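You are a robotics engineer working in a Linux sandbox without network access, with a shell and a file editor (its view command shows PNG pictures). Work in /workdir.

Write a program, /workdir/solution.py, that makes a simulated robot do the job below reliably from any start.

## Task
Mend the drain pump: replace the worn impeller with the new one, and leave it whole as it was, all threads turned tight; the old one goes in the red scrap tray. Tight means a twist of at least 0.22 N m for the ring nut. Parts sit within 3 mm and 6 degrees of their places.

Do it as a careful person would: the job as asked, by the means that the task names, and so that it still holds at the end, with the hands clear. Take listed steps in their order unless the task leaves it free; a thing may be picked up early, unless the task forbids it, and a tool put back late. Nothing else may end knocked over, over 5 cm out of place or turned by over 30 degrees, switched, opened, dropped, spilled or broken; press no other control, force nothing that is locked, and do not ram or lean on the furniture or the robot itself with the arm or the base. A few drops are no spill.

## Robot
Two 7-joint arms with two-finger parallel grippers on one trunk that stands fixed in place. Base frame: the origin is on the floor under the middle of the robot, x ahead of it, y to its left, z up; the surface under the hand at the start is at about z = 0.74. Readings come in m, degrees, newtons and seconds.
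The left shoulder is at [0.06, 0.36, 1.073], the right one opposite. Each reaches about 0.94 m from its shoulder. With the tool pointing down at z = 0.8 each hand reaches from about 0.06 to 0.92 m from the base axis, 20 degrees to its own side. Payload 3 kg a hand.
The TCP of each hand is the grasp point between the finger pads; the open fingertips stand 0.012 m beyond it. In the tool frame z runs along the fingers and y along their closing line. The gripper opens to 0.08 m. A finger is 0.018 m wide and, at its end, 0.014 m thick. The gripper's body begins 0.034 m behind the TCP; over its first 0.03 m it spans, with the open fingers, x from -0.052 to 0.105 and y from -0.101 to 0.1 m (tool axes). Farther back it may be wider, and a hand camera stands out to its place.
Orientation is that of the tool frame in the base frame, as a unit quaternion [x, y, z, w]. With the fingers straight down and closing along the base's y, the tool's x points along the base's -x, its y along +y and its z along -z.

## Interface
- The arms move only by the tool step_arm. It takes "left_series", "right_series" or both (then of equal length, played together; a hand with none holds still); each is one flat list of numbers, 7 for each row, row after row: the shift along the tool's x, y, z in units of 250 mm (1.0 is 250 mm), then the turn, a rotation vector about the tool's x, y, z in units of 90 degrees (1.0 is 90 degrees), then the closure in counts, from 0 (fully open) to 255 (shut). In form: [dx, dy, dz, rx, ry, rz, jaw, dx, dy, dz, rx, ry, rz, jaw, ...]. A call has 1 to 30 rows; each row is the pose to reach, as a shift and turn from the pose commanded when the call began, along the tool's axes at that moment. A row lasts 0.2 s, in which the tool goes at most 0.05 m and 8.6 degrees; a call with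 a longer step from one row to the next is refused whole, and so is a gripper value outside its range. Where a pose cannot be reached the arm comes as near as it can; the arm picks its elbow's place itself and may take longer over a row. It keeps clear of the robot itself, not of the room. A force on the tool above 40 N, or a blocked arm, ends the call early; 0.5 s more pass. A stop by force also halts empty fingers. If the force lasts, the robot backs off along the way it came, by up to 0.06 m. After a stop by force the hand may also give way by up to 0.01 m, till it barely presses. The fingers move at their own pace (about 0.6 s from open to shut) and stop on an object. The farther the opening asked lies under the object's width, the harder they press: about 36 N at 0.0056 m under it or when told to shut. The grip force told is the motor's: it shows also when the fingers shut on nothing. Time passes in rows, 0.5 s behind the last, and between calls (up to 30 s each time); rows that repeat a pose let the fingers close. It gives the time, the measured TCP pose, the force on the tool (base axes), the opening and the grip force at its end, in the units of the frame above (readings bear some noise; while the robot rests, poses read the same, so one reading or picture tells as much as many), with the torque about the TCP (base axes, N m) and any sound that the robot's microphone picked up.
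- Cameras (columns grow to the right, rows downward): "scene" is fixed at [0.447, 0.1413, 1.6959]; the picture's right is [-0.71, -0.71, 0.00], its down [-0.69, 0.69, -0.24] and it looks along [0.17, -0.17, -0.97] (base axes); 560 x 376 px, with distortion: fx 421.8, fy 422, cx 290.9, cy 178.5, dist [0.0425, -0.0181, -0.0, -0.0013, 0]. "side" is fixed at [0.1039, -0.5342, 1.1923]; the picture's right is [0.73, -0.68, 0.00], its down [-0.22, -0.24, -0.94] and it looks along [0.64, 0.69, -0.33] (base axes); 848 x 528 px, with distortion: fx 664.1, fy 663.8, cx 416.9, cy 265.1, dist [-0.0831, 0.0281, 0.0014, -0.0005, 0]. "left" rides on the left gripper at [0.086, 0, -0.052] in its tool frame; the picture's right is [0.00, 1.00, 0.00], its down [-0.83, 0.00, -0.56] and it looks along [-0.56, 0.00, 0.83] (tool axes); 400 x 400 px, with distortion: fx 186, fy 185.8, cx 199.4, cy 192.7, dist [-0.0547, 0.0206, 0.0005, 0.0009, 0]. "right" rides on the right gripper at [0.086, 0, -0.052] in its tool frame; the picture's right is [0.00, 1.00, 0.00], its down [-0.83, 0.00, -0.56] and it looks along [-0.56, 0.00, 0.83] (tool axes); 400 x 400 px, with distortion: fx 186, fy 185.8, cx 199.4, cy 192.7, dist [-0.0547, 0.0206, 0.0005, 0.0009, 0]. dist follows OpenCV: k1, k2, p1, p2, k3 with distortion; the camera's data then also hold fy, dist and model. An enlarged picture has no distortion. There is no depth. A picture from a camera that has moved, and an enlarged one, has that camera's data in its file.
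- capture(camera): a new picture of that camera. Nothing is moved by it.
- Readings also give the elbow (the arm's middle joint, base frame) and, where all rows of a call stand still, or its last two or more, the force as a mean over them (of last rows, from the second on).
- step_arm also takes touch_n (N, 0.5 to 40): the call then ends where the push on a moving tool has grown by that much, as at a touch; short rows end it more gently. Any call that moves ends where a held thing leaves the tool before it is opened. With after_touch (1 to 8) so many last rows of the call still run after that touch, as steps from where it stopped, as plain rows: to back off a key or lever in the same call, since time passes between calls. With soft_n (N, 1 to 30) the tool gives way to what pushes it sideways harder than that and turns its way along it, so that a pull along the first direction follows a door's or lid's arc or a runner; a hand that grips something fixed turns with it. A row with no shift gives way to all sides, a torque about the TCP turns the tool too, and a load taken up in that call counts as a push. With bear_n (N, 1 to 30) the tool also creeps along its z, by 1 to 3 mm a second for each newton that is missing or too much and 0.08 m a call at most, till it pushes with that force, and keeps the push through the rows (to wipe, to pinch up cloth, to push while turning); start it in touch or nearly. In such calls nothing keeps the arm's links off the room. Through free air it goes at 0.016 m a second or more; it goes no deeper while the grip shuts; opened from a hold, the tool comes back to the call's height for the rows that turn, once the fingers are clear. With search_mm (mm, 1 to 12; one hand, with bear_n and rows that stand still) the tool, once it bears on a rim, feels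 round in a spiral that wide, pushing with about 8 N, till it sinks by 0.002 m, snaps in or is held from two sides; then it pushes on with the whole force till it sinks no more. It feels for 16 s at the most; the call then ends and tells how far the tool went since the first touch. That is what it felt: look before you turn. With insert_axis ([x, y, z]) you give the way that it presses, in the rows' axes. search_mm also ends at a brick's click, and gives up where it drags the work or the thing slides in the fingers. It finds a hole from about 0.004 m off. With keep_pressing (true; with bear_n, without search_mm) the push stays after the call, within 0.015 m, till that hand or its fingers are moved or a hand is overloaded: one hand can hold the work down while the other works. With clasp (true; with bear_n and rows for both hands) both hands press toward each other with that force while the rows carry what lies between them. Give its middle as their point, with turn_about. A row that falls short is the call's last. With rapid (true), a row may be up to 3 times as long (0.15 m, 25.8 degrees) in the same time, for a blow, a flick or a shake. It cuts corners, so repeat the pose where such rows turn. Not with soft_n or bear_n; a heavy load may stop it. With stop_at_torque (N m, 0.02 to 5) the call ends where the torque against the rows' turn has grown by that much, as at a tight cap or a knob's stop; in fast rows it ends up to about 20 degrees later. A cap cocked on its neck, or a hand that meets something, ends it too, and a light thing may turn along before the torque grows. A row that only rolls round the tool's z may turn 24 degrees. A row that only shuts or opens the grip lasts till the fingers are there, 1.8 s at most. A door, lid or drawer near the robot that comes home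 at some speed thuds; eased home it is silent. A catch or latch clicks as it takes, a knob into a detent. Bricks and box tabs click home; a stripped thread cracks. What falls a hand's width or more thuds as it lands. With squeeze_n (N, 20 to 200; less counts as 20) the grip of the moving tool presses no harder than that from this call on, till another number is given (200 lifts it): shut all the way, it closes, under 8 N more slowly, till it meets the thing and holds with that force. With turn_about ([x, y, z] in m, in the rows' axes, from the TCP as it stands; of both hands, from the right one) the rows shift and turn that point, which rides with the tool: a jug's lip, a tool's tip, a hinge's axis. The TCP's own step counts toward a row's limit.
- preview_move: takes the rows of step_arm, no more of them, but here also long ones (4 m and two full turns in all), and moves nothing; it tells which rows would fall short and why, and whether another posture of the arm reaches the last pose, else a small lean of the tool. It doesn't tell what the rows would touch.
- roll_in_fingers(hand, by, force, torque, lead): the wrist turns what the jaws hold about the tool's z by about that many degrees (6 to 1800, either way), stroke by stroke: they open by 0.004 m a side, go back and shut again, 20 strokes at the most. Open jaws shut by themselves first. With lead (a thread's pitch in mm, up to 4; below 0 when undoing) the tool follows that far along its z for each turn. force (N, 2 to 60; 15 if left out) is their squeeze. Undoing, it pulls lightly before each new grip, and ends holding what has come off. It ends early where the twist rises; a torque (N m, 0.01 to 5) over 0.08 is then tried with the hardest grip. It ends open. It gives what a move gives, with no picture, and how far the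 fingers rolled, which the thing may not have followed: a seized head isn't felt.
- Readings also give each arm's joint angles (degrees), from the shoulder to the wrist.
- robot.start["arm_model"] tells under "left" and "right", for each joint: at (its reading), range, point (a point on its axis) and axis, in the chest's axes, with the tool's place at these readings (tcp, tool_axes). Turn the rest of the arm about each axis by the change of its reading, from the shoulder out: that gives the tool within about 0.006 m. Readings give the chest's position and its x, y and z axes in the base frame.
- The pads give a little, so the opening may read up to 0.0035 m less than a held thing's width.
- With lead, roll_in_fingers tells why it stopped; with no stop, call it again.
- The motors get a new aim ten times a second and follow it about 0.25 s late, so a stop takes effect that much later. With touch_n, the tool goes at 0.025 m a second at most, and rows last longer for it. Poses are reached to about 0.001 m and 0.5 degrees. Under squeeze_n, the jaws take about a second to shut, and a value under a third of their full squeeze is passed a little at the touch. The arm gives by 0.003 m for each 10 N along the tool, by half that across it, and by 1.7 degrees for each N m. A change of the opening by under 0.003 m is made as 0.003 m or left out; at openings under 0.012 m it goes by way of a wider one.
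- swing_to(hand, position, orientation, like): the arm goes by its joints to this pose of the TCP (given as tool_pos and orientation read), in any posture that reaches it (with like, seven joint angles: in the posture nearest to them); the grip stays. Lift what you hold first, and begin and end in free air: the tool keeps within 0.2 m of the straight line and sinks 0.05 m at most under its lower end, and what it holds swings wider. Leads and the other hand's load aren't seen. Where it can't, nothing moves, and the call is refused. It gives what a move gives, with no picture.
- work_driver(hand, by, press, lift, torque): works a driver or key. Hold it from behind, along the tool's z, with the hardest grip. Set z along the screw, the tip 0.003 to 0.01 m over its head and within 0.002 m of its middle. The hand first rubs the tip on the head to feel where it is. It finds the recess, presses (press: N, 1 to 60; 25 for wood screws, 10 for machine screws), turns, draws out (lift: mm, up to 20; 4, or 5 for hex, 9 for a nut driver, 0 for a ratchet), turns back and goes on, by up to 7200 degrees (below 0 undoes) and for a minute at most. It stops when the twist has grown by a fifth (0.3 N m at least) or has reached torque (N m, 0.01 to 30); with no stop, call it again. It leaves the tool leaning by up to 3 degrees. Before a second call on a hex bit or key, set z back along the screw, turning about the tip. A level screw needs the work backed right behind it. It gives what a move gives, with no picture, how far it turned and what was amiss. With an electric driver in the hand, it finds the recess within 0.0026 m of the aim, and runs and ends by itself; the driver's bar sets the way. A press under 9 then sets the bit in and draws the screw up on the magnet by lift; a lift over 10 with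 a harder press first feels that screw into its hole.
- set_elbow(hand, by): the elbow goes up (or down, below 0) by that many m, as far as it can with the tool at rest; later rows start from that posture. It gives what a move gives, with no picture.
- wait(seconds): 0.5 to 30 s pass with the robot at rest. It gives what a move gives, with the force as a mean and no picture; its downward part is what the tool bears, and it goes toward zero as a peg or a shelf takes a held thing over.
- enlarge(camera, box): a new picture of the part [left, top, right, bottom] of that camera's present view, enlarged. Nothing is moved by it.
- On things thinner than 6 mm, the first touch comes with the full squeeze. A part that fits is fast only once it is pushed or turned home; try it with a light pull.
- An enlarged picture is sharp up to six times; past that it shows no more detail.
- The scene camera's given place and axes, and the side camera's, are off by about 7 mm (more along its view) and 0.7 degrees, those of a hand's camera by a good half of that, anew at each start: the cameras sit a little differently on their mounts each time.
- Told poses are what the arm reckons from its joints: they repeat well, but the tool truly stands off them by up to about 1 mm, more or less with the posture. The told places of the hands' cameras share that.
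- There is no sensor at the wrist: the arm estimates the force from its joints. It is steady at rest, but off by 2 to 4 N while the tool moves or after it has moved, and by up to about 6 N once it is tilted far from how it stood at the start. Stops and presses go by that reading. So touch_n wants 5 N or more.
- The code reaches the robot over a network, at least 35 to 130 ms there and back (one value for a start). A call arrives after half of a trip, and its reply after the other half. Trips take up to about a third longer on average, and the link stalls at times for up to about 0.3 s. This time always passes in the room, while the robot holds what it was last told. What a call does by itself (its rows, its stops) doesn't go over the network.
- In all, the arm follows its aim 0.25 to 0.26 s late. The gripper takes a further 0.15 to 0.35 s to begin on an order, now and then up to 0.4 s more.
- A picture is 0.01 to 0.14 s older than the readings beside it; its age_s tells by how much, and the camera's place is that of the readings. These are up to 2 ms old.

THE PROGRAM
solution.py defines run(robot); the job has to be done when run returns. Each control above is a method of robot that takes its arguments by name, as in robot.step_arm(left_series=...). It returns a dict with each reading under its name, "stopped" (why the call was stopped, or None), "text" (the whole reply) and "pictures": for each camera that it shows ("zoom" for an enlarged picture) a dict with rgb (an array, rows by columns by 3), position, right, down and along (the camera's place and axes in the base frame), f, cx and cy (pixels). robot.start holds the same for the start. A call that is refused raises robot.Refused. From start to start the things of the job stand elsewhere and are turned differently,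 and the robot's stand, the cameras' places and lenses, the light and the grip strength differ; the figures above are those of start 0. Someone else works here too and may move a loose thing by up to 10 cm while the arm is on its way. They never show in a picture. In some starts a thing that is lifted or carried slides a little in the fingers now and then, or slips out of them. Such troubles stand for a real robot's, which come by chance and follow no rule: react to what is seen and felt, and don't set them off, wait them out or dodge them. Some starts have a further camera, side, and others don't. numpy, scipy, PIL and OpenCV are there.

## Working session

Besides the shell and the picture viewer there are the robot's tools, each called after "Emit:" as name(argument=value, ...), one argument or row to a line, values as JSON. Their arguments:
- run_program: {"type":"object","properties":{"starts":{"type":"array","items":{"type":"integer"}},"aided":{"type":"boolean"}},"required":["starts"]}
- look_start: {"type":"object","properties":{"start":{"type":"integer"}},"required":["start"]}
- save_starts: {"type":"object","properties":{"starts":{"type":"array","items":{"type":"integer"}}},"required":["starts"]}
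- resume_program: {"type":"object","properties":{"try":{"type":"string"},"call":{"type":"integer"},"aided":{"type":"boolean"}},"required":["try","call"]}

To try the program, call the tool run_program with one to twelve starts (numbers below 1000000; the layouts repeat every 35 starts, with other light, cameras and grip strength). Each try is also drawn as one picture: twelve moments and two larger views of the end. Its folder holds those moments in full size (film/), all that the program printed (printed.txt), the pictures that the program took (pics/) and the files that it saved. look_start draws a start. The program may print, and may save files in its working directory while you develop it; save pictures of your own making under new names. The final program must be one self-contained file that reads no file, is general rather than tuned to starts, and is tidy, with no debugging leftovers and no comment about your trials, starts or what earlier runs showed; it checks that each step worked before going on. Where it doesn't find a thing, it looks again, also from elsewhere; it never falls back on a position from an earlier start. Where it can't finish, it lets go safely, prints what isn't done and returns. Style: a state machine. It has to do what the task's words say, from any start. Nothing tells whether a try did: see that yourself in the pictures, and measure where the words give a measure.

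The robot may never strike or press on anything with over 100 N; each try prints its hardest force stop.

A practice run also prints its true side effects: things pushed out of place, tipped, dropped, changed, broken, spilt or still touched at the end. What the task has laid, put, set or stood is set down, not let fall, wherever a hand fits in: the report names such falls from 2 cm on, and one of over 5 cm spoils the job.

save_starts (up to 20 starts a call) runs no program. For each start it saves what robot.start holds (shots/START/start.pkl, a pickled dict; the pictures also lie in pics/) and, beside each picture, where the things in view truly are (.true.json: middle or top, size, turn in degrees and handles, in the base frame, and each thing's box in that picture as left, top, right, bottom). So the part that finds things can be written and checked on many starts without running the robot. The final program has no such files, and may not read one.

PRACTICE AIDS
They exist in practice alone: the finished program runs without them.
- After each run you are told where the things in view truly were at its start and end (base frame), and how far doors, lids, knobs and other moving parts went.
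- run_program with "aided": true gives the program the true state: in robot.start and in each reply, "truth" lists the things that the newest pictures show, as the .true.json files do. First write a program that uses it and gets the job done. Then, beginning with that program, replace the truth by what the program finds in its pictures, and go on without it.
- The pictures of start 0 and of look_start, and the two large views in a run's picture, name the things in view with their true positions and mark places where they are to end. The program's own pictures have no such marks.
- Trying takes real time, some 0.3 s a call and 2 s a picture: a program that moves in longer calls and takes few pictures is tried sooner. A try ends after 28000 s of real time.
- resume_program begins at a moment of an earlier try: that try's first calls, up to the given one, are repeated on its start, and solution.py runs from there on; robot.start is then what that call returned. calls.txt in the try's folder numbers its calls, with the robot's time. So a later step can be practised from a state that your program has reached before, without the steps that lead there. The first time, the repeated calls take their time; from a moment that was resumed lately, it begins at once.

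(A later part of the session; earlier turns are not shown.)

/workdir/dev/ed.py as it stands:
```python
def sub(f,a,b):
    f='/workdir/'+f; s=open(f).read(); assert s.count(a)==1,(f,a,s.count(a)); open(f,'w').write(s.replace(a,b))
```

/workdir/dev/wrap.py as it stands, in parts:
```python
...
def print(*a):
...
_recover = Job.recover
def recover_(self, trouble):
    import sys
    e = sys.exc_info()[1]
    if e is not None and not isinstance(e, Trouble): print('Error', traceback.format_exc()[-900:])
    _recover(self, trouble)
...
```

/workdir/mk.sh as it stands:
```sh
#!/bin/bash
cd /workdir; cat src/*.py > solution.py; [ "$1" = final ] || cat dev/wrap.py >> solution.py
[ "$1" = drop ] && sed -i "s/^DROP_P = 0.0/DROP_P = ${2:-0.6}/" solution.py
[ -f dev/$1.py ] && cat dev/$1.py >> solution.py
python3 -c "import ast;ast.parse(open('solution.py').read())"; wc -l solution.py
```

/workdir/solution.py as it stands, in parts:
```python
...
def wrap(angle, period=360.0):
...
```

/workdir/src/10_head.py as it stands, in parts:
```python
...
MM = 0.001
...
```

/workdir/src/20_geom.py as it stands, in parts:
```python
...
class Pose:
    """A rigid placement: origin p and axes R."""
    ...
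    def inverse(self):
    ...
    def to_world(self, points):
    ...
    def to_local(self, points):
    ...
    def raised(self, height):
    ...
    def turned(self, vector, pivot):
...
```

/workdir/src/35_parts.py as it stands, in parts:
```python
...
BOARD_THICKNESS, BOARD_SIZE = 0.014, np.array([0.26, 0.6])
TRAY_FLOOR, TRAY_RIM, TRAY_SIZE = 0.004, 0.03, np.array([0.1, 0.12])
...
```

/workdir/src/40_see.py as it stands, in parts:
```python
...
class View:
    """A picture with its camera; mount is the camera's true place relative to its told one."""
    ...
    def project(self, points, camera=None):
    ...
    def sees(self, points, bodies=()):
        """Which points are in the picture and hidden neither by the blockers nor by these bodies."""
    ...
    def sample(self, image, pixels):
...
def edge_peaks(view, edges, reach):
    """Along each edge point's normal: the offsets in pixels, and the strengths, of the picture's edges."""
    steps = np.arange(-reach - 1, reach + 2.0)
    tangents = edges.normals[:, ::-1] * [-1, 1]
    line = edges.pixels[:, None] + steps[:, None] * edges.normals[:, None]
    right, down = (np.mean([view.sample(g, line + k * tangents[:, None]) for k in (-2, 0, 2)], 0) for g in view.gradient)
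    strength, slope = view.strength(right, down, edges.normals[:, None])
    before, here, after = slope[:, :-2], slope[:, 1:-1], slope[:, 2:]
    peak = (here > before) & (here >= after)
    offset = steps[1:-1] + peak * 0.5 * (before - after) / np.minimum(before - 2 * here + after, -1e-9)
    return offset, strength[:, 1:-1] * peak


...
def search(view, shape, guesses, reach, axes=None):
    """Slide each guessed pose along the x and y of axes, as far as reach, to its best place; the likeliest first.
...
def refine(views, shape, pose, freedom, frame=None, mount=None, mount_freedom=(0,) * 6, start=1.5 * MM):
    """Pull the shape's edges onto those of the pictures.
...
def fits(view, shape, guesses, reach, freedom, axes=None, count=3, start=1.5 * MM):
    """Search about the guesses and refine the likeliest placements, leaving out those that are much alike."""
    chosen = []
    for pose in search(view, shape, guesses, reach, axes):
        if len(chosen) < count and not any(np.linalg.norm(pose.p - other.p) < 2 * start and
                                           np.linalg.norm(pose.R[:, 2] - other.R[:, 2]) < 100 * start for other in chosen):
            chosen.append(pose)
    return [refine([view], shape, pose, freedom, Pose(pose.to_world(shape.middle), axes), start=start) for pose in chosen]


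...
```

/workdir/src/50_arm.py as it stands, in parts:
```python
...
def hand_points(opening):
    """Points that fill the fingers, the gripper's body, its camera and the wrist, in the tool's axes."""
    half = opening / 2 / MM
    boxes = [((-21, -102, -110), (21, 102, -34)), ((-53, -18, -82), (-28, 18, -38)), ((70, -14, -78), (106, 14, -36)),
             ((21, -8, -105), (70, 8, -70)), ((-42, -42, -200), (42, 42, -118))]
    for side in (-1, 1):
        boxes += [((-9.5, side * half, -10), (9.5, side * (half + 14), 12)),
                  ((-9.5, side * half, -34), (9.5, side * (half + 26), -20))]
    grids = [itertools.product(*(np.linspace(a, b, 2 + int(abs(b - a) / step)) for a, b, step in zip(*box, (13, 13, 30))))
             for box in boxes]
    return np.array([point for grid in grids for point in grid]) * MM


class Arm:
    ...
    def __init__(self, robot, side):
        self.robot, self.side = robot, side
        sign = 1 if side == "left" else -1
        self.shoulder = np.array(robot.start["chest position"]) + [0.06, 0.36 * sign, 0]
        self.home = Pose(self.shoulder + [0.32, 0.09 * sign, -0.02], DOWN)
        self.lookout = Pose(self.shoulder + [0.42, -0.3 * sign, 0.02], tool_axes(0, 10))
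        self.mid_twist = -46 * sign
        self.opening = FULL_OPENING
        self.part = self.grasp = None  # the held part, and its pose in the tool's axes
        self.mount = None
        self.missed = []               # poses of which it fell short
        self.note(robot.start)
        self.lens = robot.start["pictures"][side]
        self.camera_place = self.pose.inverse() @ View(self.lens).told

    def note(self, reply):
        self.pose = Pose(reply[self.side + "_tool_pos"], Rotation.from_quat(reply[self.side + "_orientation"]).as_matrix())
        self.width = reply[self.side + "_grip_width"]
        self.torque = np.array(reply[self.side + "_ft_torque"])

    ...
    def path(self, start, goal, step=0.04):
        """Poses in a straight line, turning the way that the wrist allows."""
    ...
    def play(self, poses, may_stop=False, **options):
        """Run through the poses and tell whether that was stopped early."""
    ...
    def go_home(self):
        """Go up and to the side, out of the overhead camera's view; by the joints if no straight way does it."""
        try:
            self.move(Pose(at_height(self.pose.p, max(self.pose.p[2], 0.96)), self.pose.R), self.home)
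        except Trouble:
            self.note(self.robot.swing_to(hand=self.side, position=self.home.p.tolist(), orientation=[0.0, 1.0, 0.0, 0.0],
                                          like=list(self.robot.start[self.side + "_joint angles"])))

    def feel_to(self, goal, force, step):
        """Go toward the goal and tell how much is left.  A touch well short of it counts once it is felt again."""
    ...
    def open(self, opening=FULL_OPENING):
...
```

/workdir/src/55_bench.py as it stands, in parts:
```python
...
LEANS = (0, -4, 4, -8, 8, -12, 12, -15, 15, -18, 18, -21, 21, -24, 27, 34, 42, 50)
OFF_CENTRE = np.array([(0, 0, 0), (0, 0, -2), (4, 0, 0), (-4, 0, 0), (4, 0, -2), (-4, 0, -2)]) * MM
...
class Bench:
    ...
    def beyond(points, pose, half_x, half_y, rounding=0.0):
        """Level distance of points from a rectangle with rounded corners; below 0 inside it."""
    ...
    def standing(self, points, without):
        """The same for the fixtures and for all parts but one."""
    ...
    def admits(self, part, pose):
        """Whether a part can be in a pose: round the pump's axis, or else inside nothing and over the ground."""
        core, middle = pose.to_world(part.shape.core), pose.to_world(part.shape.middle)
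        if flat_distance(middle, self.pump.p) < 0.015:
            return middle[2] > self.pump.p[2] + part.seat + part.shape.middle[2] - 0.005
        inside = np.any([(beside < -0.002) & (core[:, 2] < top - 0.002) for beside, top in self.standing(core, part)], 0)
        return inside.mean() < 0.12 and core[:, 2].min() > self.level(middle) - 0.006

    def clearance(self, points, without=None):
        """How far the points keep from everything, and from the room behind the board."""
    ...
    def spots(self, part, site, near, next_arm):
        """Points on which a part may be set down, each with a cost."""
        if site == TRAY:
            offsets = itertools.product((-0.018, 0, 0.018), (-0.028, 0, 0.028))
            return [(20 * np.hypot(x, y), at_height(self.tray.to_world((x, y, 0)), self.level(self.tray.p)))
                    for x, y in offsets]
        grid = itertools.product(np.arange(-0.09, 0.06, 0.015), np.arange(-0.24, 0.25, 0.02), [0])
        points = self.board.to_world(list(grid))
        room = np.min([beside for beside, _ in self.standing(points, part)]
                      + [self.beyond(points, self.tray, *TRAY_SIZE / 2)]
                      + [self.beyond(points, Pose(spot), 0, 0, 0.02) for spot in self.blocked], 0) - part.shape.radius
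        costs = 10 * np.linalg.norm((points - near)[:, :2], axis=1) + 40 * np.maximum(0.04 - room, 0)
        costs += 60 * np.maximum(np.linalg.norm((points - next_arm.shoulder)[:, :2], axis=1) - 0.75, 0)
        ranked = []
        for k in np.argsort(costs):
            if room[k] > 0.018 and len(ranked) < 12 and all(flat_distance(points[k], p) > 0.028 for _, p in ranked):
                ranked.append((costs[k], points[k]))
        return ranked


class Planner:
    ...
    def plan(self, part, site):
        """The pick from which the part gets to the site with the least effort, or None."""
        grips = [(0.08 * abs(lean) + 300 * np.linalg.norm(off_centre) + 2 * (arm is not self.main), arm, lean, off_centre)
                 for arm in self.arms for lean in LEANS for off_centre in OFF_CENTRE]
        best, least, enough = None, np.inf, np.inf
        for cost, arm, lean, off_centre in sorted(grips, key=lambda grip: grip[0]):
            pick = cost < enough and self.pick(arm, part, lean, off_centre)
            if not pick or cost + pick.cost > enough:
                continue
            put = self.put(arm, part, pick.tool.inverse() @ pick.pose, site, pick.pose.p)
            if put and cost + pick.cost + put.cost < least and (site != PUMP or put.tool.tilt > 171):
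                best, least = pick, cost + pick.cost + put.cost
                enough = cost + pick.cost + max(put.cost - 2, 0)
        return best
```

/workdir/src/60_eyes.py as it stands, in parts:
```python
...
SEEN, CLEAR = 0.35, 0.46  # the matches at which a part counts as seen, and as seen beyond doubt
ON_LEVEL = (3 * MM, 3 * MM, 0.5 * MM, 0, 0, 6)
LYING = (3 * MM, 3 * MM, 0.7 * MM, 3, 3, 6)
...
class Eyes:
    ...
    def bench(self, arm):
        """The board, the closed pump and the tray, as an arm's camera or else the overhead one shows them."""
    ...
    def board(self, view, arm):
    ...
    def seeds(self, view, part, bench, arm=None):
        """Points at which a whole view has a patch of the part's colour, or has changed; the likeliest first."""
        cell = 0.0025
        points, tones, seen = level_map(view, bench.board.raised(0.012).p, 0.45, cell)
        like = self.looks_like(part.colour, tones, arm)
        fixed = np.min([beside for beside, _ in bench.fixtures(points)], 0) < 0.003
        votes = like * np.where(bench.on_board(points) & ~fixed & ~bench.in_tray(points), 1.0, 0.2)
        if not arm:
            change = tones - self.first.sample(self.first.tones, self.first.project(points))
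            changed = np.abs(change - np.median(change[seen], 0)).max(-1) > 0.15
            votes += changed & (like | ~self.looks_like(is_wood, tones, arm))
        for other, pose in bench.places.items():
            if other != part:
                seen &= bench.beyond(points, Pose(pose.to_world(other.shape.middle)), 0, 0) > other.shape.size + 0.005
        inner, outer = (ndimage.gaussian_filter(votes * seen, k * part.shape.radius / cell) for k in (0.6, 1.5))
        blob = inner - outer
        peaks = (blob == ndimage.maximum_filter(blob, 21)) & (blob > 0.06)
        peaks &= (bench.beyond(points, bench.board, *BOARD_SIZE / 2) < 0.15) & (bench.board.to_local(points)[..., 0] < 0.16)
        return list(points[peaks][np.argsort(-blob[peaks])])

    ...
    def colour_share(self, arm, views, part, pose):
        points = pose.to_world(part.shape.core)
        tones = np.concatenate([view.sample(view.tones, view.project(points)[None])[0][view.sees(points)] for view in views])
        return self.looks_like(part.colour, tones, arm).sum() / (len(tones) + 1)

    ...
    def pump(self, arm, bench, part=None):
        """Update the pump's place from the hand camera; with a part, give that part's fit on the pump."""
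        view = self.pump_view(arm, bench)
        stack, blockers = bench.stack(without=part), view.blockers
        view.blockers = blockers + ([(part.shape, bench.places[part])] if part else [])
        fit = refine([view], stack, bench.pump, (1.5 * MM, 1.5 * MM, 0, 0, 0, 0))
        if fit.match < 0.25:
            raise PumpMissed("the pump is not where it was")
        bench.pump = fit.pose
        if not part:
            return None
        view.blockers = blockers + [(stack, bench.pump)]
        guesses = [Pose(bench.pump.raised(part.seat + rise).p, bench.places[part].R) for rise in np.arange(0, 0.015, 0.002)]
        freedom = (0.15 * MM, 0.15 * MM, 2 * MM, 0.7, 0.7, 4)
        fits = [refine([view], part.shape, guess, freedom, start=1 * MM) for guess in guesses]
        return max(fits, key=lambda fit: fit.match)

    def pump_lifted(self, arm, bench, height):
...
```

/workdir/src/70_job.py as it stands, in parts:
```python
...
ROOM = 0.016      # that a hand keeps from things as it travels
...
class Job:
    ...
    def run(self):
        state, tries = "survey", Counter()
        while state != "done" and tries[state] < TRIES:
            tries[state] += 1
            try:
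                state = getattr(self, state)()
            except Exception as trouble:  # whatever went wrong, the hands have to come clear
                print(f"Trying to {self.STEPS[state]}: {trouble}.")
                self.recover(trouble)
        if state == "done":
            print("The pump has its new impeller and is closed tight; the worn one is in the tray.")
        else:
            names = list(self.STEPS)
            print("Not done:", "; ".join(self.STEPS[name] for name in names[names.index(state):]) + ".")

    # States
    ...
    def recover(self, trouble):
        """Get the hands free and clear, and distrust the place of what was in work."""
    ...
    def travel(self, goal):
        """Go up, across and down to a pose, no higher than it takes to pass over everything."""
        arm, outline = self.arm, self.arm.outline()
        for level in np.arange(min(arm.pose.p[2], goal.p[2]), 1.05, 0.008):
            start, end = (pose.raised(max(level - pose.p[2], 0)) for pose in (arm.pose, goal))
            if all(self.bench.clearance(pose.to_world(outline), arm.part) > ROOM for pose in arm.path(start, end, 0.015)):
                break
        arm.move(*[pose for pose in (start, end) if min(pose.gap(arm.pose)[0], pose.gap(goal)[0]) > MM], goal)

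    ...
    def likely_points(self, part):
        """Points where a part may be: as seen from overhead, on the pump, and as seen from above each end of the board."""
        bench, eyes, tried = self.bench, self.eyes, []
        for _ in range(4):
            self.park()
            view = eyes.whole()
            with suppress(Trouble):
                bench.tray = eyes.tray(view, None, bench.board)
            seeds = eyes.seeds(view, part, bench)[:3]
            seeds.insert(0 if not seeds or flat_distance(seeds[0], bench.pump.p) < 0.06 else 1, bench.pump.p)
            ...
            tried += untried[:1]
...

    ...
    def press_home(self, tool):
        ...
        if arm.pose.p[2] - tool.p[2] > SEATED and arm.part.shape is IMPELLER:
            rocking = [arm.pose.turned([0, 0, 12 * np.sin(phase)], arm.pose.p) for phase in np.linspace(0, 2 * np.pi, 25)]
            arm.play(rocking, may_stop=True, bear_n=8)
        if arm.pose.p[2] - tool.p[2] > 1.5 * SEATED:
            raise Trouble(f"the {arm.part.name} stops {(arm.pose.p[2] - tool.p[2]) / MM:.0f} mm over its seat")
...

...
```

```bash
cd /workdir && cat > /tmp/e.py <<'E'
exec(open('/workdir/dev/ed.py').read())
f='src/40_see.py'
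sub(f,'''    right, down = (np.mean([view.sample(g, line + k * tangents[:, None]) for k in (-2, 0, 2)], 0) for g in view.gradient)
''','''    band = [line + k * tangents[:, None] for k in (-2, 0, 2)]
    right, down = (np.mean([view.sample(slopes, pixels) for pixels in band], 0) for slopes in view.gradient)
''')
sub(f,'''    chosen = []
    for pose in search(view, shape, guesses, reach, axes):
        if len(chosen) < count and not any(np.linalg.norm(pose.p - other.p) < 2 * start and
                                           np.linalg.norm(pose.R[:, 2] - other.R[:, 2]) < 100 * start for other in chosen):
            chosen.append(pose)
    return [refine([view], shape, pose, freedom, Pose(pose.to_world(shape.middle), axes), start=start) for pose in chosen]
''','''    def alike(a, b):
        return np.linalg.norm(a.p - b.p) < 2 * start and np.linalg.norm(a.R[:, 2] - b.R[:, 2]) < 100 * start

    chosen = []
    for pose in search(view, shape, guesses, reach, axes):
        if len(chosen) < count and not any(alike(pose, other) for other in chosen):
            chosen.append(pose)
    return [refine([view], shape, pose, freedom, Pose(pose.to_world(shape.middle), axes), start=start)
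            for pose in chosen]
''')
f='src/50_arm.py'
sub(f,'''    grids = [itertools.product(*(np.linspace(a, b, 2 + int(abs(b - a) / step)) for a, b, step in zip(*box, (13, 13, 30))))
             for box in boxes]
    return np.array([point for grid in grids for point in grid]) * MM
''','''    points = []
    for box in boxes:
        ticks = [np.linspace(a, b, 2 + int(abs(b - a) / step)) for a, b, step in zip(*box, (13, 13, 30))]
        points += itertools.product(*ticks)
    return np.array(points) * MM
''')
sub(f,'''        self.lens = robot.start["pictures"][side]
        self.camera_place = self.pose.inverse() @ View(self.lens).told
''','''        self.camera_place = self.pose.inverse() @ View(robot.start["pictures"][side]).told
''')
sub(f,'''        self.pose = Pose(reply[self.side + "_tool_pos"], Rotation.from_quat(reply[self.side + "_orientation"]).as_matrix())
''','''        axes = Rotation.from_quat(reply[self.side + "_orientation"]).as_matrix()
        self.pose = Pose(reply[self.side + "_tool_pos"], axes)
''')
sub(f,'''            self.note(self.robot.swing_to(hand=self.side, position=self.home.p.tolist(), orientation=[0.0, 1.0, 0.0, 0.0],
                                          like=list(self.robot.start[self.side + "_joint angles"])))
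''','''            self.note(self.robot.swing_to(hand=self.side, position=self.home.p.tolist(),
                                          orientation=Rotation.from_matrix(self.home.R).as_quat().tolist(),
                                          like=list(self.robot.start[self.side + "_joint angles"])))
''')
f='src/55_bench.py'
sub(f,'''        grid = itertools.product(np.arange(-0.09, 0.06, 0.015), np.arange(-0.24, 0.25, 0.02), [0])
        points = self.board.to_world(list(grid))
        room = np.min([beside for beside, _ in self.standing(points, part)]
                      + [self.beyond(points, self.tray, *TRAY_SIZE / 2)]
                      + [self.beyond(points, Pose(spot), 0, 0, 0.02) for spot in self.blocked], 0) - part.shape.radius
''','''        offsets = itertools.product(np.arange(-0.09, 0.06, 0.015), np.arange(-0.24, 0.25, 0.02), [0])
        points = self.board.to_world(list(offsets))
        distances = [beside for beside, _ in self.standing(points, part)]
        distances += [self.beyond(points, self.tray, *TRAY_SIZE / 2)]
        distances += [self.beyond(points, Pose(spot), 0, 0, 0.02) for spot in self.blocked]
        room = np.min(distances, 0) - part.shape.radius
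''')
sub(f,'''        grips = [(0.08 * abs(lean) + 300 * np.linalg.norm(off_centre) + 2 * (arm is not self.main), arm, lean, off_centre)
                 for arm in self.arms for lean in LEANS for off_centre in OFF_CENTRE]
''','''        grips = [(0.08 * abs(lean) + 300 * np.linalg.norm(off) + 2 * (arm is not self.main), arm, lean, off)
                 for arm in self.arms for lean in LEANS for off in OFF_CENTRE]
''')
f='src/60_eyes.py'
sub(f,'''        peaks &= (bench.beyond(points, bench.board, *BOARD_SIZE / 2) < 0.15) & (bench.board.to_local(points)[..., 0] < 0.16)
''','''        peaks &= bench.beyond(points, bench.board, *BOARD_SIZE / 2) < 0.15
        peaks &= bench.board.to_local(points)[..., 0] < BOARD_SIZE[0] / 2 + 0.03
''')
sub(f,'''        points = pose.to_world(part.shape.core)
        tones = np.concatenate([view.sample(view.tones, view.project(points)[None])[0][view.sees(points)] for view in views])
''','''        """How much of a part in this pose has the part's colour in the views."""
        points = pose.to_world(part.shape.core)
        tones = np.concatenate([view.sample(view.tones, view.project(points)[None])[0, view.sees(points)]
                                for view in views])
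''')
sub(f,'''        guesses = [Pose(bench.pump.raised(part.seat + rise).p, bench.places[part].R) for rise in np.arange(0, 0.015, 0.002)]
        freedom = (0.15 * MM, 0.15 * MM, 2 * MM, 0.7, 0.7, 4)
        fits = [refine([view], part.shape, guess, freedom, start=1 * MM) for guess in guesses]
        return max(fits, key=lambda fit: fit.match)
''','''        seat = Pose(bench.pump.raised(part.seat).p, bench.places[part].R)
        found = [refine([view], part.shape, seat.raised(rise), ON_AXIS, start=1 * MM)
                 for rise in np.arange(0, 0.015, 0.002)]
        return max(found, key=lambda fit: fit.match)
''')
sub(f,'''ON_LEVEL = (3 * MM''','''# How far a fit may shift and turn a part.
ON_AXIS = (0.15 * MM, 0.15 * MM, 2 * MM, 0.7, 0.7, 4)
ON_LEVEL = (3 * MM''')
f='src/70_job.py'
sub(f,'''            if all(self.bench.clearance(pose.to_world(outline), arm.part) > ROOM for pose in arm.path(start, end, 0.015)):
''','''            way = arm.path(start, end, 0.015)
            if all(self.bench.clearance(pose.to_world(outline), arm.part) > ROOM for pose in way):
''')
sub(f,'''Points where a part may be: as seen from overhead, on the pump, and as seen from above each end of the board.''','''Where a part may be: as seen from overhead, on the pump, and as seen from above each end of the board.''')
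sub(f,'''            rocking = [arm.pose.turned([0, 0, 12 * np.sin(phase)], arm.pose.p) for phase in np.linspace(0, 2 * np.pi, 25)]
            arm.play(rocking, may_stop=True, bear_n=8)
''','''            rocking = 12 * np.sin(np.linspace(0, 2 * np.pi, 25))
            arm.play([arm.pose.turned([0, 0, angle], arm.pose.p) for angle in rocking], may_stop=True, bear_n=8)
''')
sub(f,'''        else:
            names = list(self.STEPS)
''','''        else:
            self.recover(None)
            names = list(self.STEPS)
''')
E
python3 /tmp/e.py; awk 'length>120{print FILENAME":"FNR": "length}' src/*.py; sed -n '/def recover/,/# Moving about/p' src/70_job.py
```

```text
src/55_bench.py:91: 121
    def recover(self, trouble):
        """Get the hands free and clear, and distrust the place of what was in work."""
        steps = [self.set_aside, self.let_go, self.park]
        if isinstance(trouble, PumpMissed):
            steps += [self.find_pump, self.park]
        for step in steps:
            try:
                step()
            except Exception as further:
                print(f"Recovering: {further}.")
        if self.in_work:
            self.bench.forget(self.in_work)
            self.in_work = None

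    def carrying(self):
        return self.arm.holds() and self.arm.part not in self.bench.places

    def set_aside(self):
        if self.carrying():
            self.lift()
            self.put(BOARD)

    def let_go(self):
        arm = self.arm
        if self.carrying():
            arm.feel_to(Pose(at_height(arm.pose.p, TABLE_Z), arm.pose.R), 8, 0.004)
        arm.open(np.clip(arm.width + 0.024, arm.opening, FULL_OPENING))
        arm.rise(HOVER)

    # Moving about
```

```bash
cd /workdir && cat > /tmp/e.py <<'E'
exec(open('/workdir/dev/ed.py').read())
sub('src/70_job.py','self.recover(None)','self.recover()')
sub('src/70_job.py','def recover(self, trouble):','def recover(self, trouble=None):')
sub('dev/wrap.py','def recover_(self, trouble):','def recover_(self, trouble=None):')
sub('src/55_bench.py','''        inside = np.any([(beside < -0.002) & (core[:, 2] < top - 0.002) for beside, top in self.standing(core, part)], 0)
        return inside.mean() < 0.12 and''','''        inside = [(beside < -0.002) & (core[:, 2] < top - 0.002) for beside, top in self.standing(core, part)]
        return np.any(inside, 0).mean() < 0.12 and''')
E
python3 /tmp/e.py; ./mk.sh final; cp solution.py /tmp/final_v1.py
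```

```text
1610 solution.py
```

Emit:
run_program(
  starts=[3010,3121,3232,3343,3454,3565,3676,3787,3898,4009],
)

```text
start 3010: the program ran to its end; ended at 522 s after 307 calls; force stops 0; side effects: none; picture: runs/033_start3010/film.png
truly, at the start (base frame, m): new impeller middle [0.61, -0.109, 0.77], turned 31.0 degrees; pump cover middle [0.655, 0.0, 0.834], turned -90.0 degrees; ring nut middle [0.655, 0.0, 0.819], turned -90.0 degrees; worn impeller middle [0.655, 0.0, 0.816], turned -90.0 degrees; pump scrap top [0.675, 0.215, 0.758], turned -90.0 degrees; red scrap tray middle [0.675, 0.215, 0.769], turned -90.0 degrees; drain pump body middle [0.655, 0.007, 0.787], turned -90.0 degrees; drain pump board middle [0.655, 0.0, 0.751], turned -90.0 degrees
truly, at the end (base frame, m): new impeller middle [0.655, 0.0, 0.816], turned -1.0 degrees; pump cover middle [0.655, -0.001, 0.834], turned -92.0 degrees; ring nut middle [0.655, 0.0, 0.819], turned 143.0 degrees; worn impeller middle [0.678, 0.218, 0.774], turned -150.0 degrees; pump scrap top [0.675, 0.215, 0.758], turned -90.0 degrees
truly, parts that move: orange gun tape guide turns from 0 (shut) to 38 (open) degrees: -0.2 at the start, -0.2 to -0.2 on the way, -0.2 at the end; orange gun roller turns from 0 (shut) to 360 (open) degrees: -0 at the start, -0 to -0 on the way, -0 at the end
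The pump has its new impeller and is closed tight; the worn one is in the tray.

start 3121: the program ran to its end; ended at 460 s after 273 calls; force stops 0; side effects: none; picture: runs/033_start3121/film.png
truly, at the start (base frame, m): new impeller middle [0.604, -0.283, 0.77], turned 69.0 degrees; pump cover middle [0.655, -0.1, 0.834], turned -90.0 degrees; ring nut middle [0.655, -0.1, 0.819], turned -90.0 degrees; worn impeller middle [0.655, -0.1, 0.816], turned -90.0 degrees; pump scrap top [0.675, 0.115, 0.758], turned -90.0 degrees; red scrap tray middle [0.675, 0.115, 0.769], turned -90.0 degrees; drain pump body middle [0.655, -0.093, 0.787], turned -90.0 degrees; drain pump board middle [0.655, -0.1, 0.751], turned -90.0 degrees; drain pump leaflet middle [0.909, -0.019, 0.873], turned -92.0 degrees
truly, at the end (base frame, m): new impeller middle [0.655, -0.1, 0.816], turned 89.0 degrees; pump cover middle [0.655, -0.101, 0.834], turned -92.0 degrees; ring nut middle [0.655, -0.1, 0.819], turned 177.0 degrees; worn impeller middle [0.679, 0.117, 0.774], turned -149.0 degrees; pump scrap top [0.675, 0.115, 0.758], turned -90.0 degrees
truly, parts that move: orange gun brake knob turns from 0 (shut) to 180 (open) degrees: 0 at the start, 0 to 0 on the way, 0 at the end; orange gun hub turns from 0 (shut) to 360 (open) degrees: -0 at the start, -0 to -0 on the way, -0 at the end; orange gun tape guide turns from 0 (shut) to 38 (open) degrees: -0.2 at the start, -0.2 to -0.2 on the way, -0.2 at the end; first clear tape length turns from 0 (shut) to 140 (open) degrees: -0 at the start, -0 to -0 on the way, -0 at the end; second clear tape length turns from 0 (shut) to 140 (open) degrees: 0 at the start, 0 to 0 on the way, 0 at the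 end
The pump has its new impeller and is closed tight; the worn one is in the tray.

start 3232: the program ran to its end; ended at 491 s after 276 calls; force stops 0; side effects: none; picture: runs/033_start3232/film.png
truly, at the start (base frame, m): new impeller middle [0.778, -0.21, 0.77], turned -114.0 degrees; pump cover middle [0.705, -0.1, 0.834], turned -90.0 degrees; ring nut middle [0.705, -0.1, 0.819], turned -90.0 degrees; worn impeller middle [0.705, -0.1, 0.816], turned -90.0 degrees; pump scrap top [0.725, 0.115, 0.758], turned -90.0 degrees; red scrap tray middle [0.725, 0.115, 0.769], turned -90.0 degrees; drain pump body middle [0.705, -0.093, 0.787], turned -90.0 degrees; drain pump board middle [0.705, -0.1, 0.751], turned -90.0 degrees
truly, at the end (base frame, m): new impeller middle [0.705, -0.1, 0.816], turned -89.0 degrees; pump cover middle [0.705, -0.1, 0.834], turned -92.0 degrees; ring nut middle [0.705, -0.1, 0.819], turned -175.0 degrees; worn impeller middle [0.727, 0.121, 0.774], turned -149.0 degrees; pump scrap top [0.725, 0.115, 0.758], turned -90.0 degrees
truly, parts that move: orange gun tape guide turns from 0 (shut) to 38 (open) degrees: -0.2 at the start, -0.2 to -0.2 on the way, -0.2 at the end; orange gun roller turns from 0 (shut) to 360 (open) degrees: -0 at the start, -0 to -0 on the way, -0 at the end; orange gun brake knob turns from 0 (shut) to 180 (open) degrees: 0 at the start, 0 to 0 on the way, 0 at the end; first clear tape length turns from 0 (shut) to 140 (open) degrees: -0 at the start, -0 to -0 on the way, -0 at the end; orange gun hub turns from 0 (shut) to 360 (open) degrees: -0 at the start, -0 to -0 on the way, -0 at the end
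The pump has its new impeller and is closed tight; the worn one is in the tray.

start 3343: the program ran to its end; ended at 482 s after 275 calls; force stops 0; side effects: none; picture: runs/033_start3343/film.png
truly, at the start (base frame, m): new impeller middle [0.749, -0.232, 0.77], turned 178.0 degrees; pump cover middle [0.755, -0.1, 0.834], turned -90.0 degrees; ring nut middle [0.755, -0.1, 0.819], turned -90.0 degrees; worn impeller middle [0.755, -0.1, 0.816], turned -90.0 degrees; pump scrap top [0.775, 0.115, 0.758], turned -90.0 degrees; red scrap tray middle [0.775, 0.115, 0.769], turned -90.0 degrees; drain pump body middle [0.755, -0.093, 0.787], turned -90.0 degrees
truly, at the end (base frame, m): new impeller middle [0.755, -0.1, 0.816], turned 180.0 degrees; pump cover middle [0.755, -0.1, 0.834], turned -92.0 degrees; ring nut middle [0.755, -0.1, 0.819], turned 178.0 degrees; worn impeller middle [0.764, 0.118, 0.774], turned -178.0 degrees; pump scrap top [0.775, 0.115, 0.758], turned -90.0 degrees
truly, parts that move: orange gun tape guide turns from 0 (shut) to 38 (open) degrees: -0.2 at the start, -0.2 to -0.2 on the way, -0.2 at the end; orange gun hub turns from 0 (shut) to 360 (open) degrees: -0 at the start, -0 to -0 on the way, -0 at the end; orange gun roller turns from 0 (shut) to 360 (open) degrees: -0 at the start, -0 to -0 on the way, -0 at the end
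The pump has its new impeller and is closed tight; the worn one is in the tray.

start 3454: the program ran to its end; ended at 569 s after 336 calls; force stops 0; side effects: none; picture: runs/033_start3454/film.png
truly, at the start (base frame, m): new impeller middle [0.694, -0.164, 0.77], turned 124.0 degrees; pump cover middle [0.655, -0.05, 0.834], turned -90.0 degrees; ring nut middle [0.655, -0.05, 0.819], turned -90.0 degrees; worn impeller middle [0.655, -0.05, 0.816], turned -90.0 degrees; pump scrap top [0.675, 0.165, 0.758], turned -90.0 degrees; red scrap tray middle [0.675, 0.165, 0.769], turned -90.0 degrees; drain pump body middle [0.655, -0.043, 0.787], turned -90.0 degrees; drain pump board middle [0.655, -0.05, 0.751], turned -90.0 degrees
truly, at the end (base frame, m): new impeller middle [0.655, -0.051, 0.816], turned 89.0 degrees; pump cover middle [0.655, -0.05, 0.834], turned -93.0 degrees; ring nut middle [0.655, -0.05, 0.819], turned 161.0 degrees; worn impeller middle [0.677, 0.138, 0.774], turned -90.0 degrees; pump scrap top [0.675, 0.165, 0.758], turned -90.0 degrees
truly, parts that move: orange gun tape guide turns from 0 (shut) to 38 (open) degrees: -0.2 at the start, -0.2 to -0.2 on the way, -0.2 at the end; first clear tape length turns from 0 (shut) to 140 (open) degrees: -0 at the start, -0 to -0 on the way, -0 at the end; orange gun hub turns from 0 (shut) to 360 (open) degrees: -0 at the start, -0 to -0 on the way, -0 at the end
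The pump has its new impeller and is closed tight; the worn one is in the tray.

start 3565: the program ran to its end; ended at 539 s after 305 calls; force stops 0; side effects: none; picture: runs/033_start3565/film.png
truly, at the start (base frame, m): new impeller middle [0.829, 0.062, 0.77], turned 159.0 degrees; pump cover middle [0.755, 0.0, 0.834], turned -90.0 degrees; ring nut middle [0.755, 0.0, 0.819], turned -90.0 degrees; worn impeller middle [0.755, 0.0, 0.816], turned -90.0 degrees; pump scrap top [0.775, 0.215, 0.758], turned -90.0 degrees; red scrap tray middle [0.775, 0.215, 0.769], turned -90.0 degrees; drain pump body middle [0.755, 0.007, 0.787], turned -90.0 degrees; drain pump board middle [0.755, 0.0, 0.751], turned -90.0 degrees
truly, at the end (base frame, m): new impeller middle [0.754, 0.0, 0.816], turned 179.0 degrees; pump cover middle [0.755, 0.0, 0.834], turned -92.0 degrees; ring nut middle [0.755, 0.0, 0.819], turned 179.0 degrees; worn impeller middle [0.778, 0.213, 0.774], turned -61.0 degrees; pump scrap top [0.775, 0.215, 0.758], turned -90.0 degrees
truly, parts that move: orange gun tape guide turns from 0 (shut) to 38 (open) degrees: -0.2 at the start, -0.2 to -0.2 on the way, -0.2 at the end; orange gun brake knob turns from 0 (shut) to 180 (open) degrees: 0 at the start, 0 to 0 on the way, 0 at the end; orange gun hub turns from 0 (shut) to 360 (open) degrees: -0 at the start, -0 to -0 on the way, -0 at the end; clear tape end turns from 0 (shut) to 140 (open) degrees: 0 at the start, 0 to 0 on the way, 0 at the end; eighth clear tape length turns from 0 (shut) to 140 (open) degrees: 0 at the start, 0 to 0 on the way, 0 at the end
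The pump has its new impeller and is closed tight; the worn one is in the tray.

start 3676: the program ran to its end; ended at 565 s after 325 calls; force stops 0; side effects: none; picture: runs/033_start3676/film.png
truly, at the start (base frame, m): new impeller middle [0.831, 0.034, 0.77], turned 9.0 degrees; pump cover middle [0.755, 0.0, 0.834], turned -90.0 degrees; ring nut middle [0.755, 0.0, 0.819], turned -90.0 degrees; worn impeller middle [0.755, 0.0, 0.816], turned -90.0 degrees; pump scrap top [0.775, 0.215, 0.758], turned -90.0 degrees; red scrap tray middle [0.775, 0.215, 0.769], turned -90.0 degrees; drain pump body middle [0.755, 0.007, 0.787], turned -90.0 degrees
truly, at the end (base frame, m): new impeller middle [0.755, 0.0, 0.816], turned -1.0 degrees; pump cover middle [0.756, 0.0, 0.834], turned -93.0 degrees; ring nut middle [0.755, 0.0, 0.819], turned 179.0 degrees; worn impeller middle [0.78, 0.214, 0.774], turned -61.0 degrees; pump scrap top [0.775, 0.215, 0.758], turned -90.0 degrees
truly, parts that move: first clear tape length turns from 0 (shut) to 140 (open) degrees: 0 at the start, 0 to 0 on the way, 0 at the end
The pump has its new impeller and is closed tight; the worn one is in the tray.

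start 3787: the program ran to its end; ended at 524 s after 299 calls; force stops 0; side effects: none; picture: runs/033_start3787/film.png
truly, at the start (base frame, m): new impeller middle [0.823, -0.217, 0.77], turned -129.0 degrees; pump cover middle [0.805, -0.1, 0.834], turned -90.0 degrees; ring nut middle [0.805, -0.1, 0.819], turned -90.0 degrees; worn impeller middle [0.805, -0.1, 0.816], turned -90.0 degrees; pump scrap top [0.825, 0.115, 0.758], turned -90.0 degrees; red scrap tray middle [0.825, 0.115, 0.769], turned -90.0 degrees; drain pump body middle [0.805, -0.093, 0.787], turned -90.0 degrees; drain pump board middle [0.805, -0.1, 0.751], turned -90.0 degrees
truly, at the end (base frame, m): new impeller middle [0.805, -0.101, 0.816], turned -90.0 degrees; pump cover middle [0.805, -0.1, 0.834], turned -91.0 degrees; ring nut middle [0.805, -0.1, 0.819], turned 178.0 degrees; worn impeller middle [0.804, 0.114, 0.774], turned -163.0 degrees; pump scrap top [0.825, 0.115, 0.758], turned -90.0 degrees
truly, parts that move: first clear tape length turns from 0 (shut) to 140 (open) degrees: -0 at the start, -0 to -0 on the way, -0 at the end; orange gun tape guide turns from 0 (shut) to 38 (open) degrees: -0.2 at the start, -0.2 to -0.2 on the way, -0.2 at the end; second clear tape length turns from 0 (shut) to 140 (open) degrees: 0 at the start, 0 to 0 on the way, 0 at the end; orange gun roller turns from 0 (shut) to 360 (open) degrees: -0 at the start, -0 to -0 on the way, -0 at the end
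Trying to fit the new impeller: the new impeller has left the fingers.
The pump has its new impeller and is closed tight; the worn one is in the tray.

start 3898: the program ran to its end; ended at 507 s after 294 calls; force stops 0; side effects: none; picture: runs/033_start3898/film.png
truly, at the start (base frame, m): new impeller middle [0.72, -0.194, 0.77], turned -32.0 degrees; pump cover middle [0.705, -0.1, 0.834], turned -90.0 degrees; ring nut middle [0.705, -0.1, 0.819], turned -90.0 degrees; worn impeller middle [0.705, -0.1, 0.816], turned -90.0 degrees; pump scrap top [0.725, 0.115, 0.758], turned -90.0 degrees; red scrap tray middle [0.725, 0.115, 0.769], turned -90.0 degrees; drain pump body middle [0.705, -0.093, 0.787], turned -90.0 degrees; drain pump board middle [0.705, -0.1, 0.751], turned -90.0 degrees
truly, at the end (base frame, m): new impeller middle [0.705, -0.1, 0.816], turned -1.0 degrees; pump cover middle [0.705, -0.101, 0.834], turned -91.0 degrees; ring nut middle [0.705, -0.1, 0.819], turned 143.0 degrees; worn impeller middle [0.732, 0.12, 0.774], turned -135.0 degrees; pump scrap top [0.725, 0.115, 0.758], turned -90.0 degrees
truly, parts that move: first clear tape length turns from 0 (shut) to 140 (open) degrees: -0 at the start, -0 to -0 on the way, -0 at the end; orange gun tape guide turns from 0 (shut) to 38 (open) degrees: -0.2 at the start, -0.2 to -0.2 on the way, -0.2 at the end
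The pump has its new impeller and is closed tight; the worn one is in the tray.

start 4009: the program ran to its end; ended at 511 s after 292 calls; force stops 0; side effects: none; picture: runs/033_start4009/film.png
truly, at the start (base frame, m): new impeller middle [0.793, -0.124, 0.77], turned -21.0 degrees; pump cover middle [0.705, -0.1, 0.834], turned -90.0 degrees; ring nut middle [0.705, -0.1, 0.819], turned -90.0 degrees; worn impeller middle [0.705, -0.1, 0.816], turned -90.0 degrees; pump scrap top [0.725, 0.115, 0.758], turned -90.0 degrees; drain pump body middle [0.705, -0.093, 0.787], turned -90.0 degrees; red scrap tray middle [0.725, 0.115, 0.769], turned -90.0 degrees; drain pump board middle [0.705, -0.1, 0.751], turned -90.0 degrees
truly, at the end (base frame, m): new impeller middle [0.705, -0.1, 0.816], turned -1.0 degrees; pump cover middle [0.706, -0.1, 0.834], turned -94.0 degrees; ring nut middle [0.705, -0.1, 0.819], turned 167.0 degrees; worn impeller middle [0.729, 0.12, 0.774], turned -136.0 degrees; pump scrap top [0.725, 0.115, 0.758], turned -90.0 degrees
truly, parts that move: orange gun tape guide turns from 0 (shut) to 38 (open) degrees: -0.2 at the start, -0.2 to -0.2 on the way, -0.2 at the end; clear tape end turns from 0 (shut) to 140 (open) degrees: 0 at the start, 0 to 0 on the way, 0 at the end; eighth clear tape length turns from 0 (shut) to 140 (open) degrees: 0 at the start, 0 to 0 on the way, 0 at the end
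The pump has its new impeller and is closed tight; the worn one is in the tray.
```

View /workdir/runs/033_start3787/film.png

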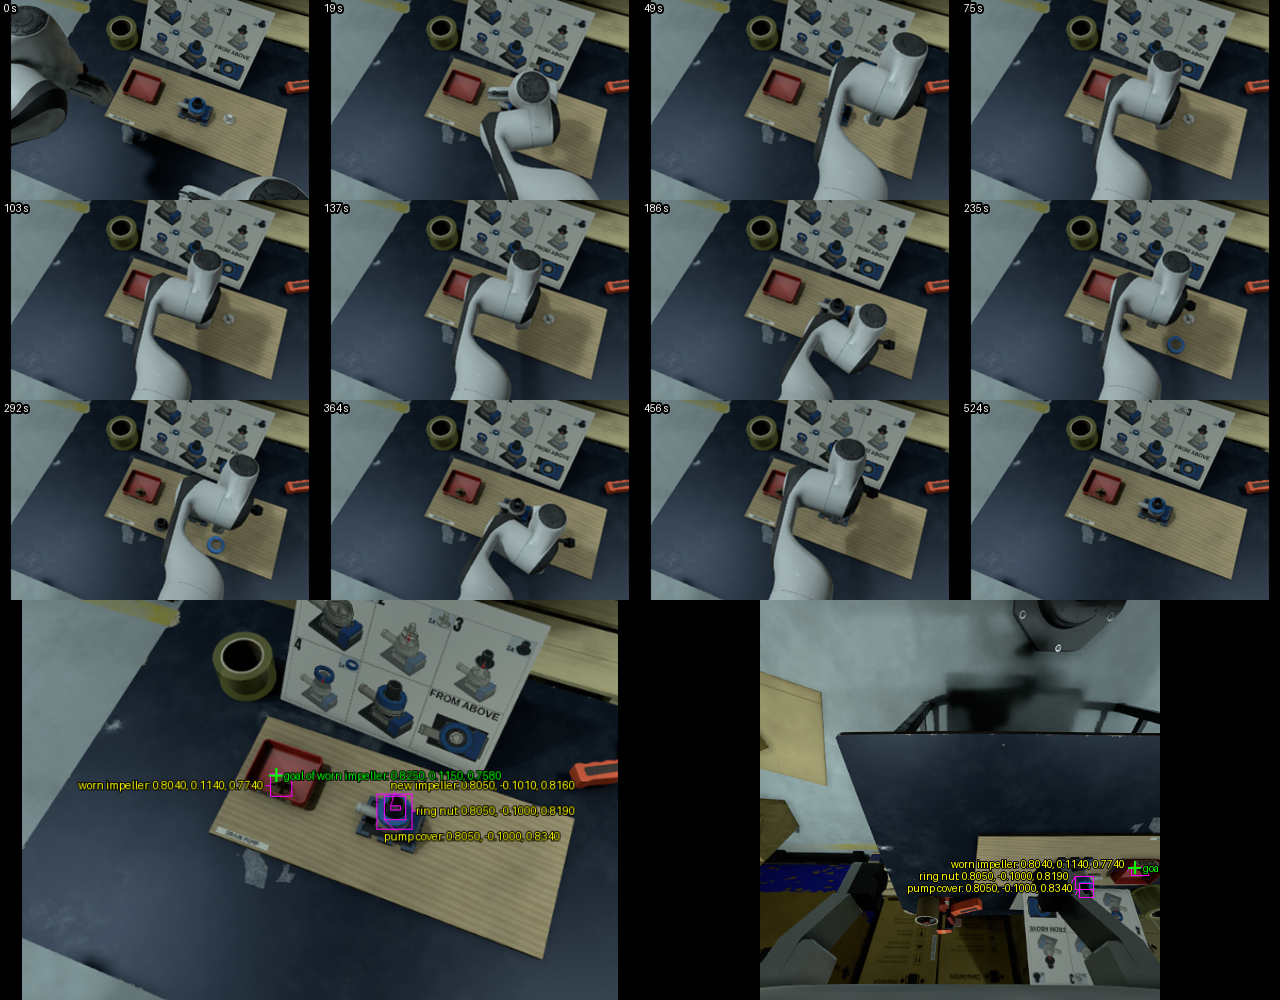

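```bash
cd /workdir && for f in runs/*/log.txt; do python3 - "$f" <<'E'
import sys,re
L=open(sys.argv[1]).read().split('\n')
for i,l in enumerate(L):
    if 'held thing left the tool' in l:
        g=[k for k in range(i) if ' grip ' in L[k]]
        nxt=[x for x in L[i:] if ' seeds ' in x]
        print(sys.argv[1][5:-8],'call+%d'%(int(l.split()[0])-int(L[g[-1]].split()[0])),re.search(r'row \d+',l).group(),' '.join(L[g[-1]].split()[4:6]),re.search(r'\[.*\]',L[g[-1]]).group(),'->',nxt and nxt[0].split('true')[-1])
E
done; echo; grep -h "loose.*None" runs/0[23][0-9]*/log.txt | wc -l; grep -h " held " runs/02[789]*/log.txt runs/03*/log.txt | python3 -c "
import sys,re,numpy as np
for l in sys.stdin:
    v=np.array(re.findall(r'-?\d+\.\d*',l.split('change')[1].split('err')[0]),float)
    if np.abs(v[:3]).max()>2.5 or np.abs(v[3:]).max()>5: print(l[10:150].rstrip())"
```

```text
014_start9 call+2 row 5 cover w [617.7 -50.5 781.4] -> []
016_start5 call+10 row 3 cover w [704.3 -49.1 842.1] ->  {'centre': [0.618, 0.112, 0.774], 'tilt': 0}
017_start8 call+2 row 4 cover w [612.7  48.7 781.6] ->  {'centre': [0.614, 0.048, 0.774], 'tilt': 0}
018_start48 call+2 row 7 cover w [ 703.8 -100.3  842. ] ->  {}
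024_start40 call+76 row 1 ring nut [704.6 -49.4 828. ] ->  {'centre': [0.657, -0.178, 0.762], 'tilt': 0}
029_start2126 call+2 row 5 new impeller [ 845.8 -226.7  789.6] ->  {'centre': [0.827, -0.128, 0.77], 'tilt': 0}
029_start2130 call+2 row 5 cover w [ 770.4 -119.7  781.5] ->  {'centre': [0.766, -0.113, 0.774], 'tilt': 0}
032_start2173 call+2 row 5 new impeller [ 733.8 -300.7  788.6] ->  {'centre': [0.741, -0.256, 0.77], 'tilt': 0}
032_start2174 call+2 row 1 cover w [ 753.9 -100.5  841.6] ->  {'centre': [0.754, -0.101, 0.834], 'tilt': 0}

8
held 23 ring nut change [-0.2 -0.1  3.5] [-0.3 -1.4 -0.1] err [ 0.2  0.3 -0.5] yaw 5/-172 tilt 2.0/1 m 0.41 0.59 0.59 0.57Traceback (most recent call last):
  File "<stdin>", line 7, in <module>
ValueError: invalid literal for int() with base 10: 'Trying'
Traceback (most recent call last):
  File "<string>", line 4, in <module>
    v=np.array(re.findall(r'-?\d+\.\d*',l.split('change')[1].split('err')[0]),float)
                                        ~~~~~~~~~~~~~~~~~^^^
IndexError: list index out of range
```

```bash
cd /workdir && rm -rf runs/00[3-9]* runs/01[0-5]*; ./mk.sh
```

```text
1707 solution.py
```

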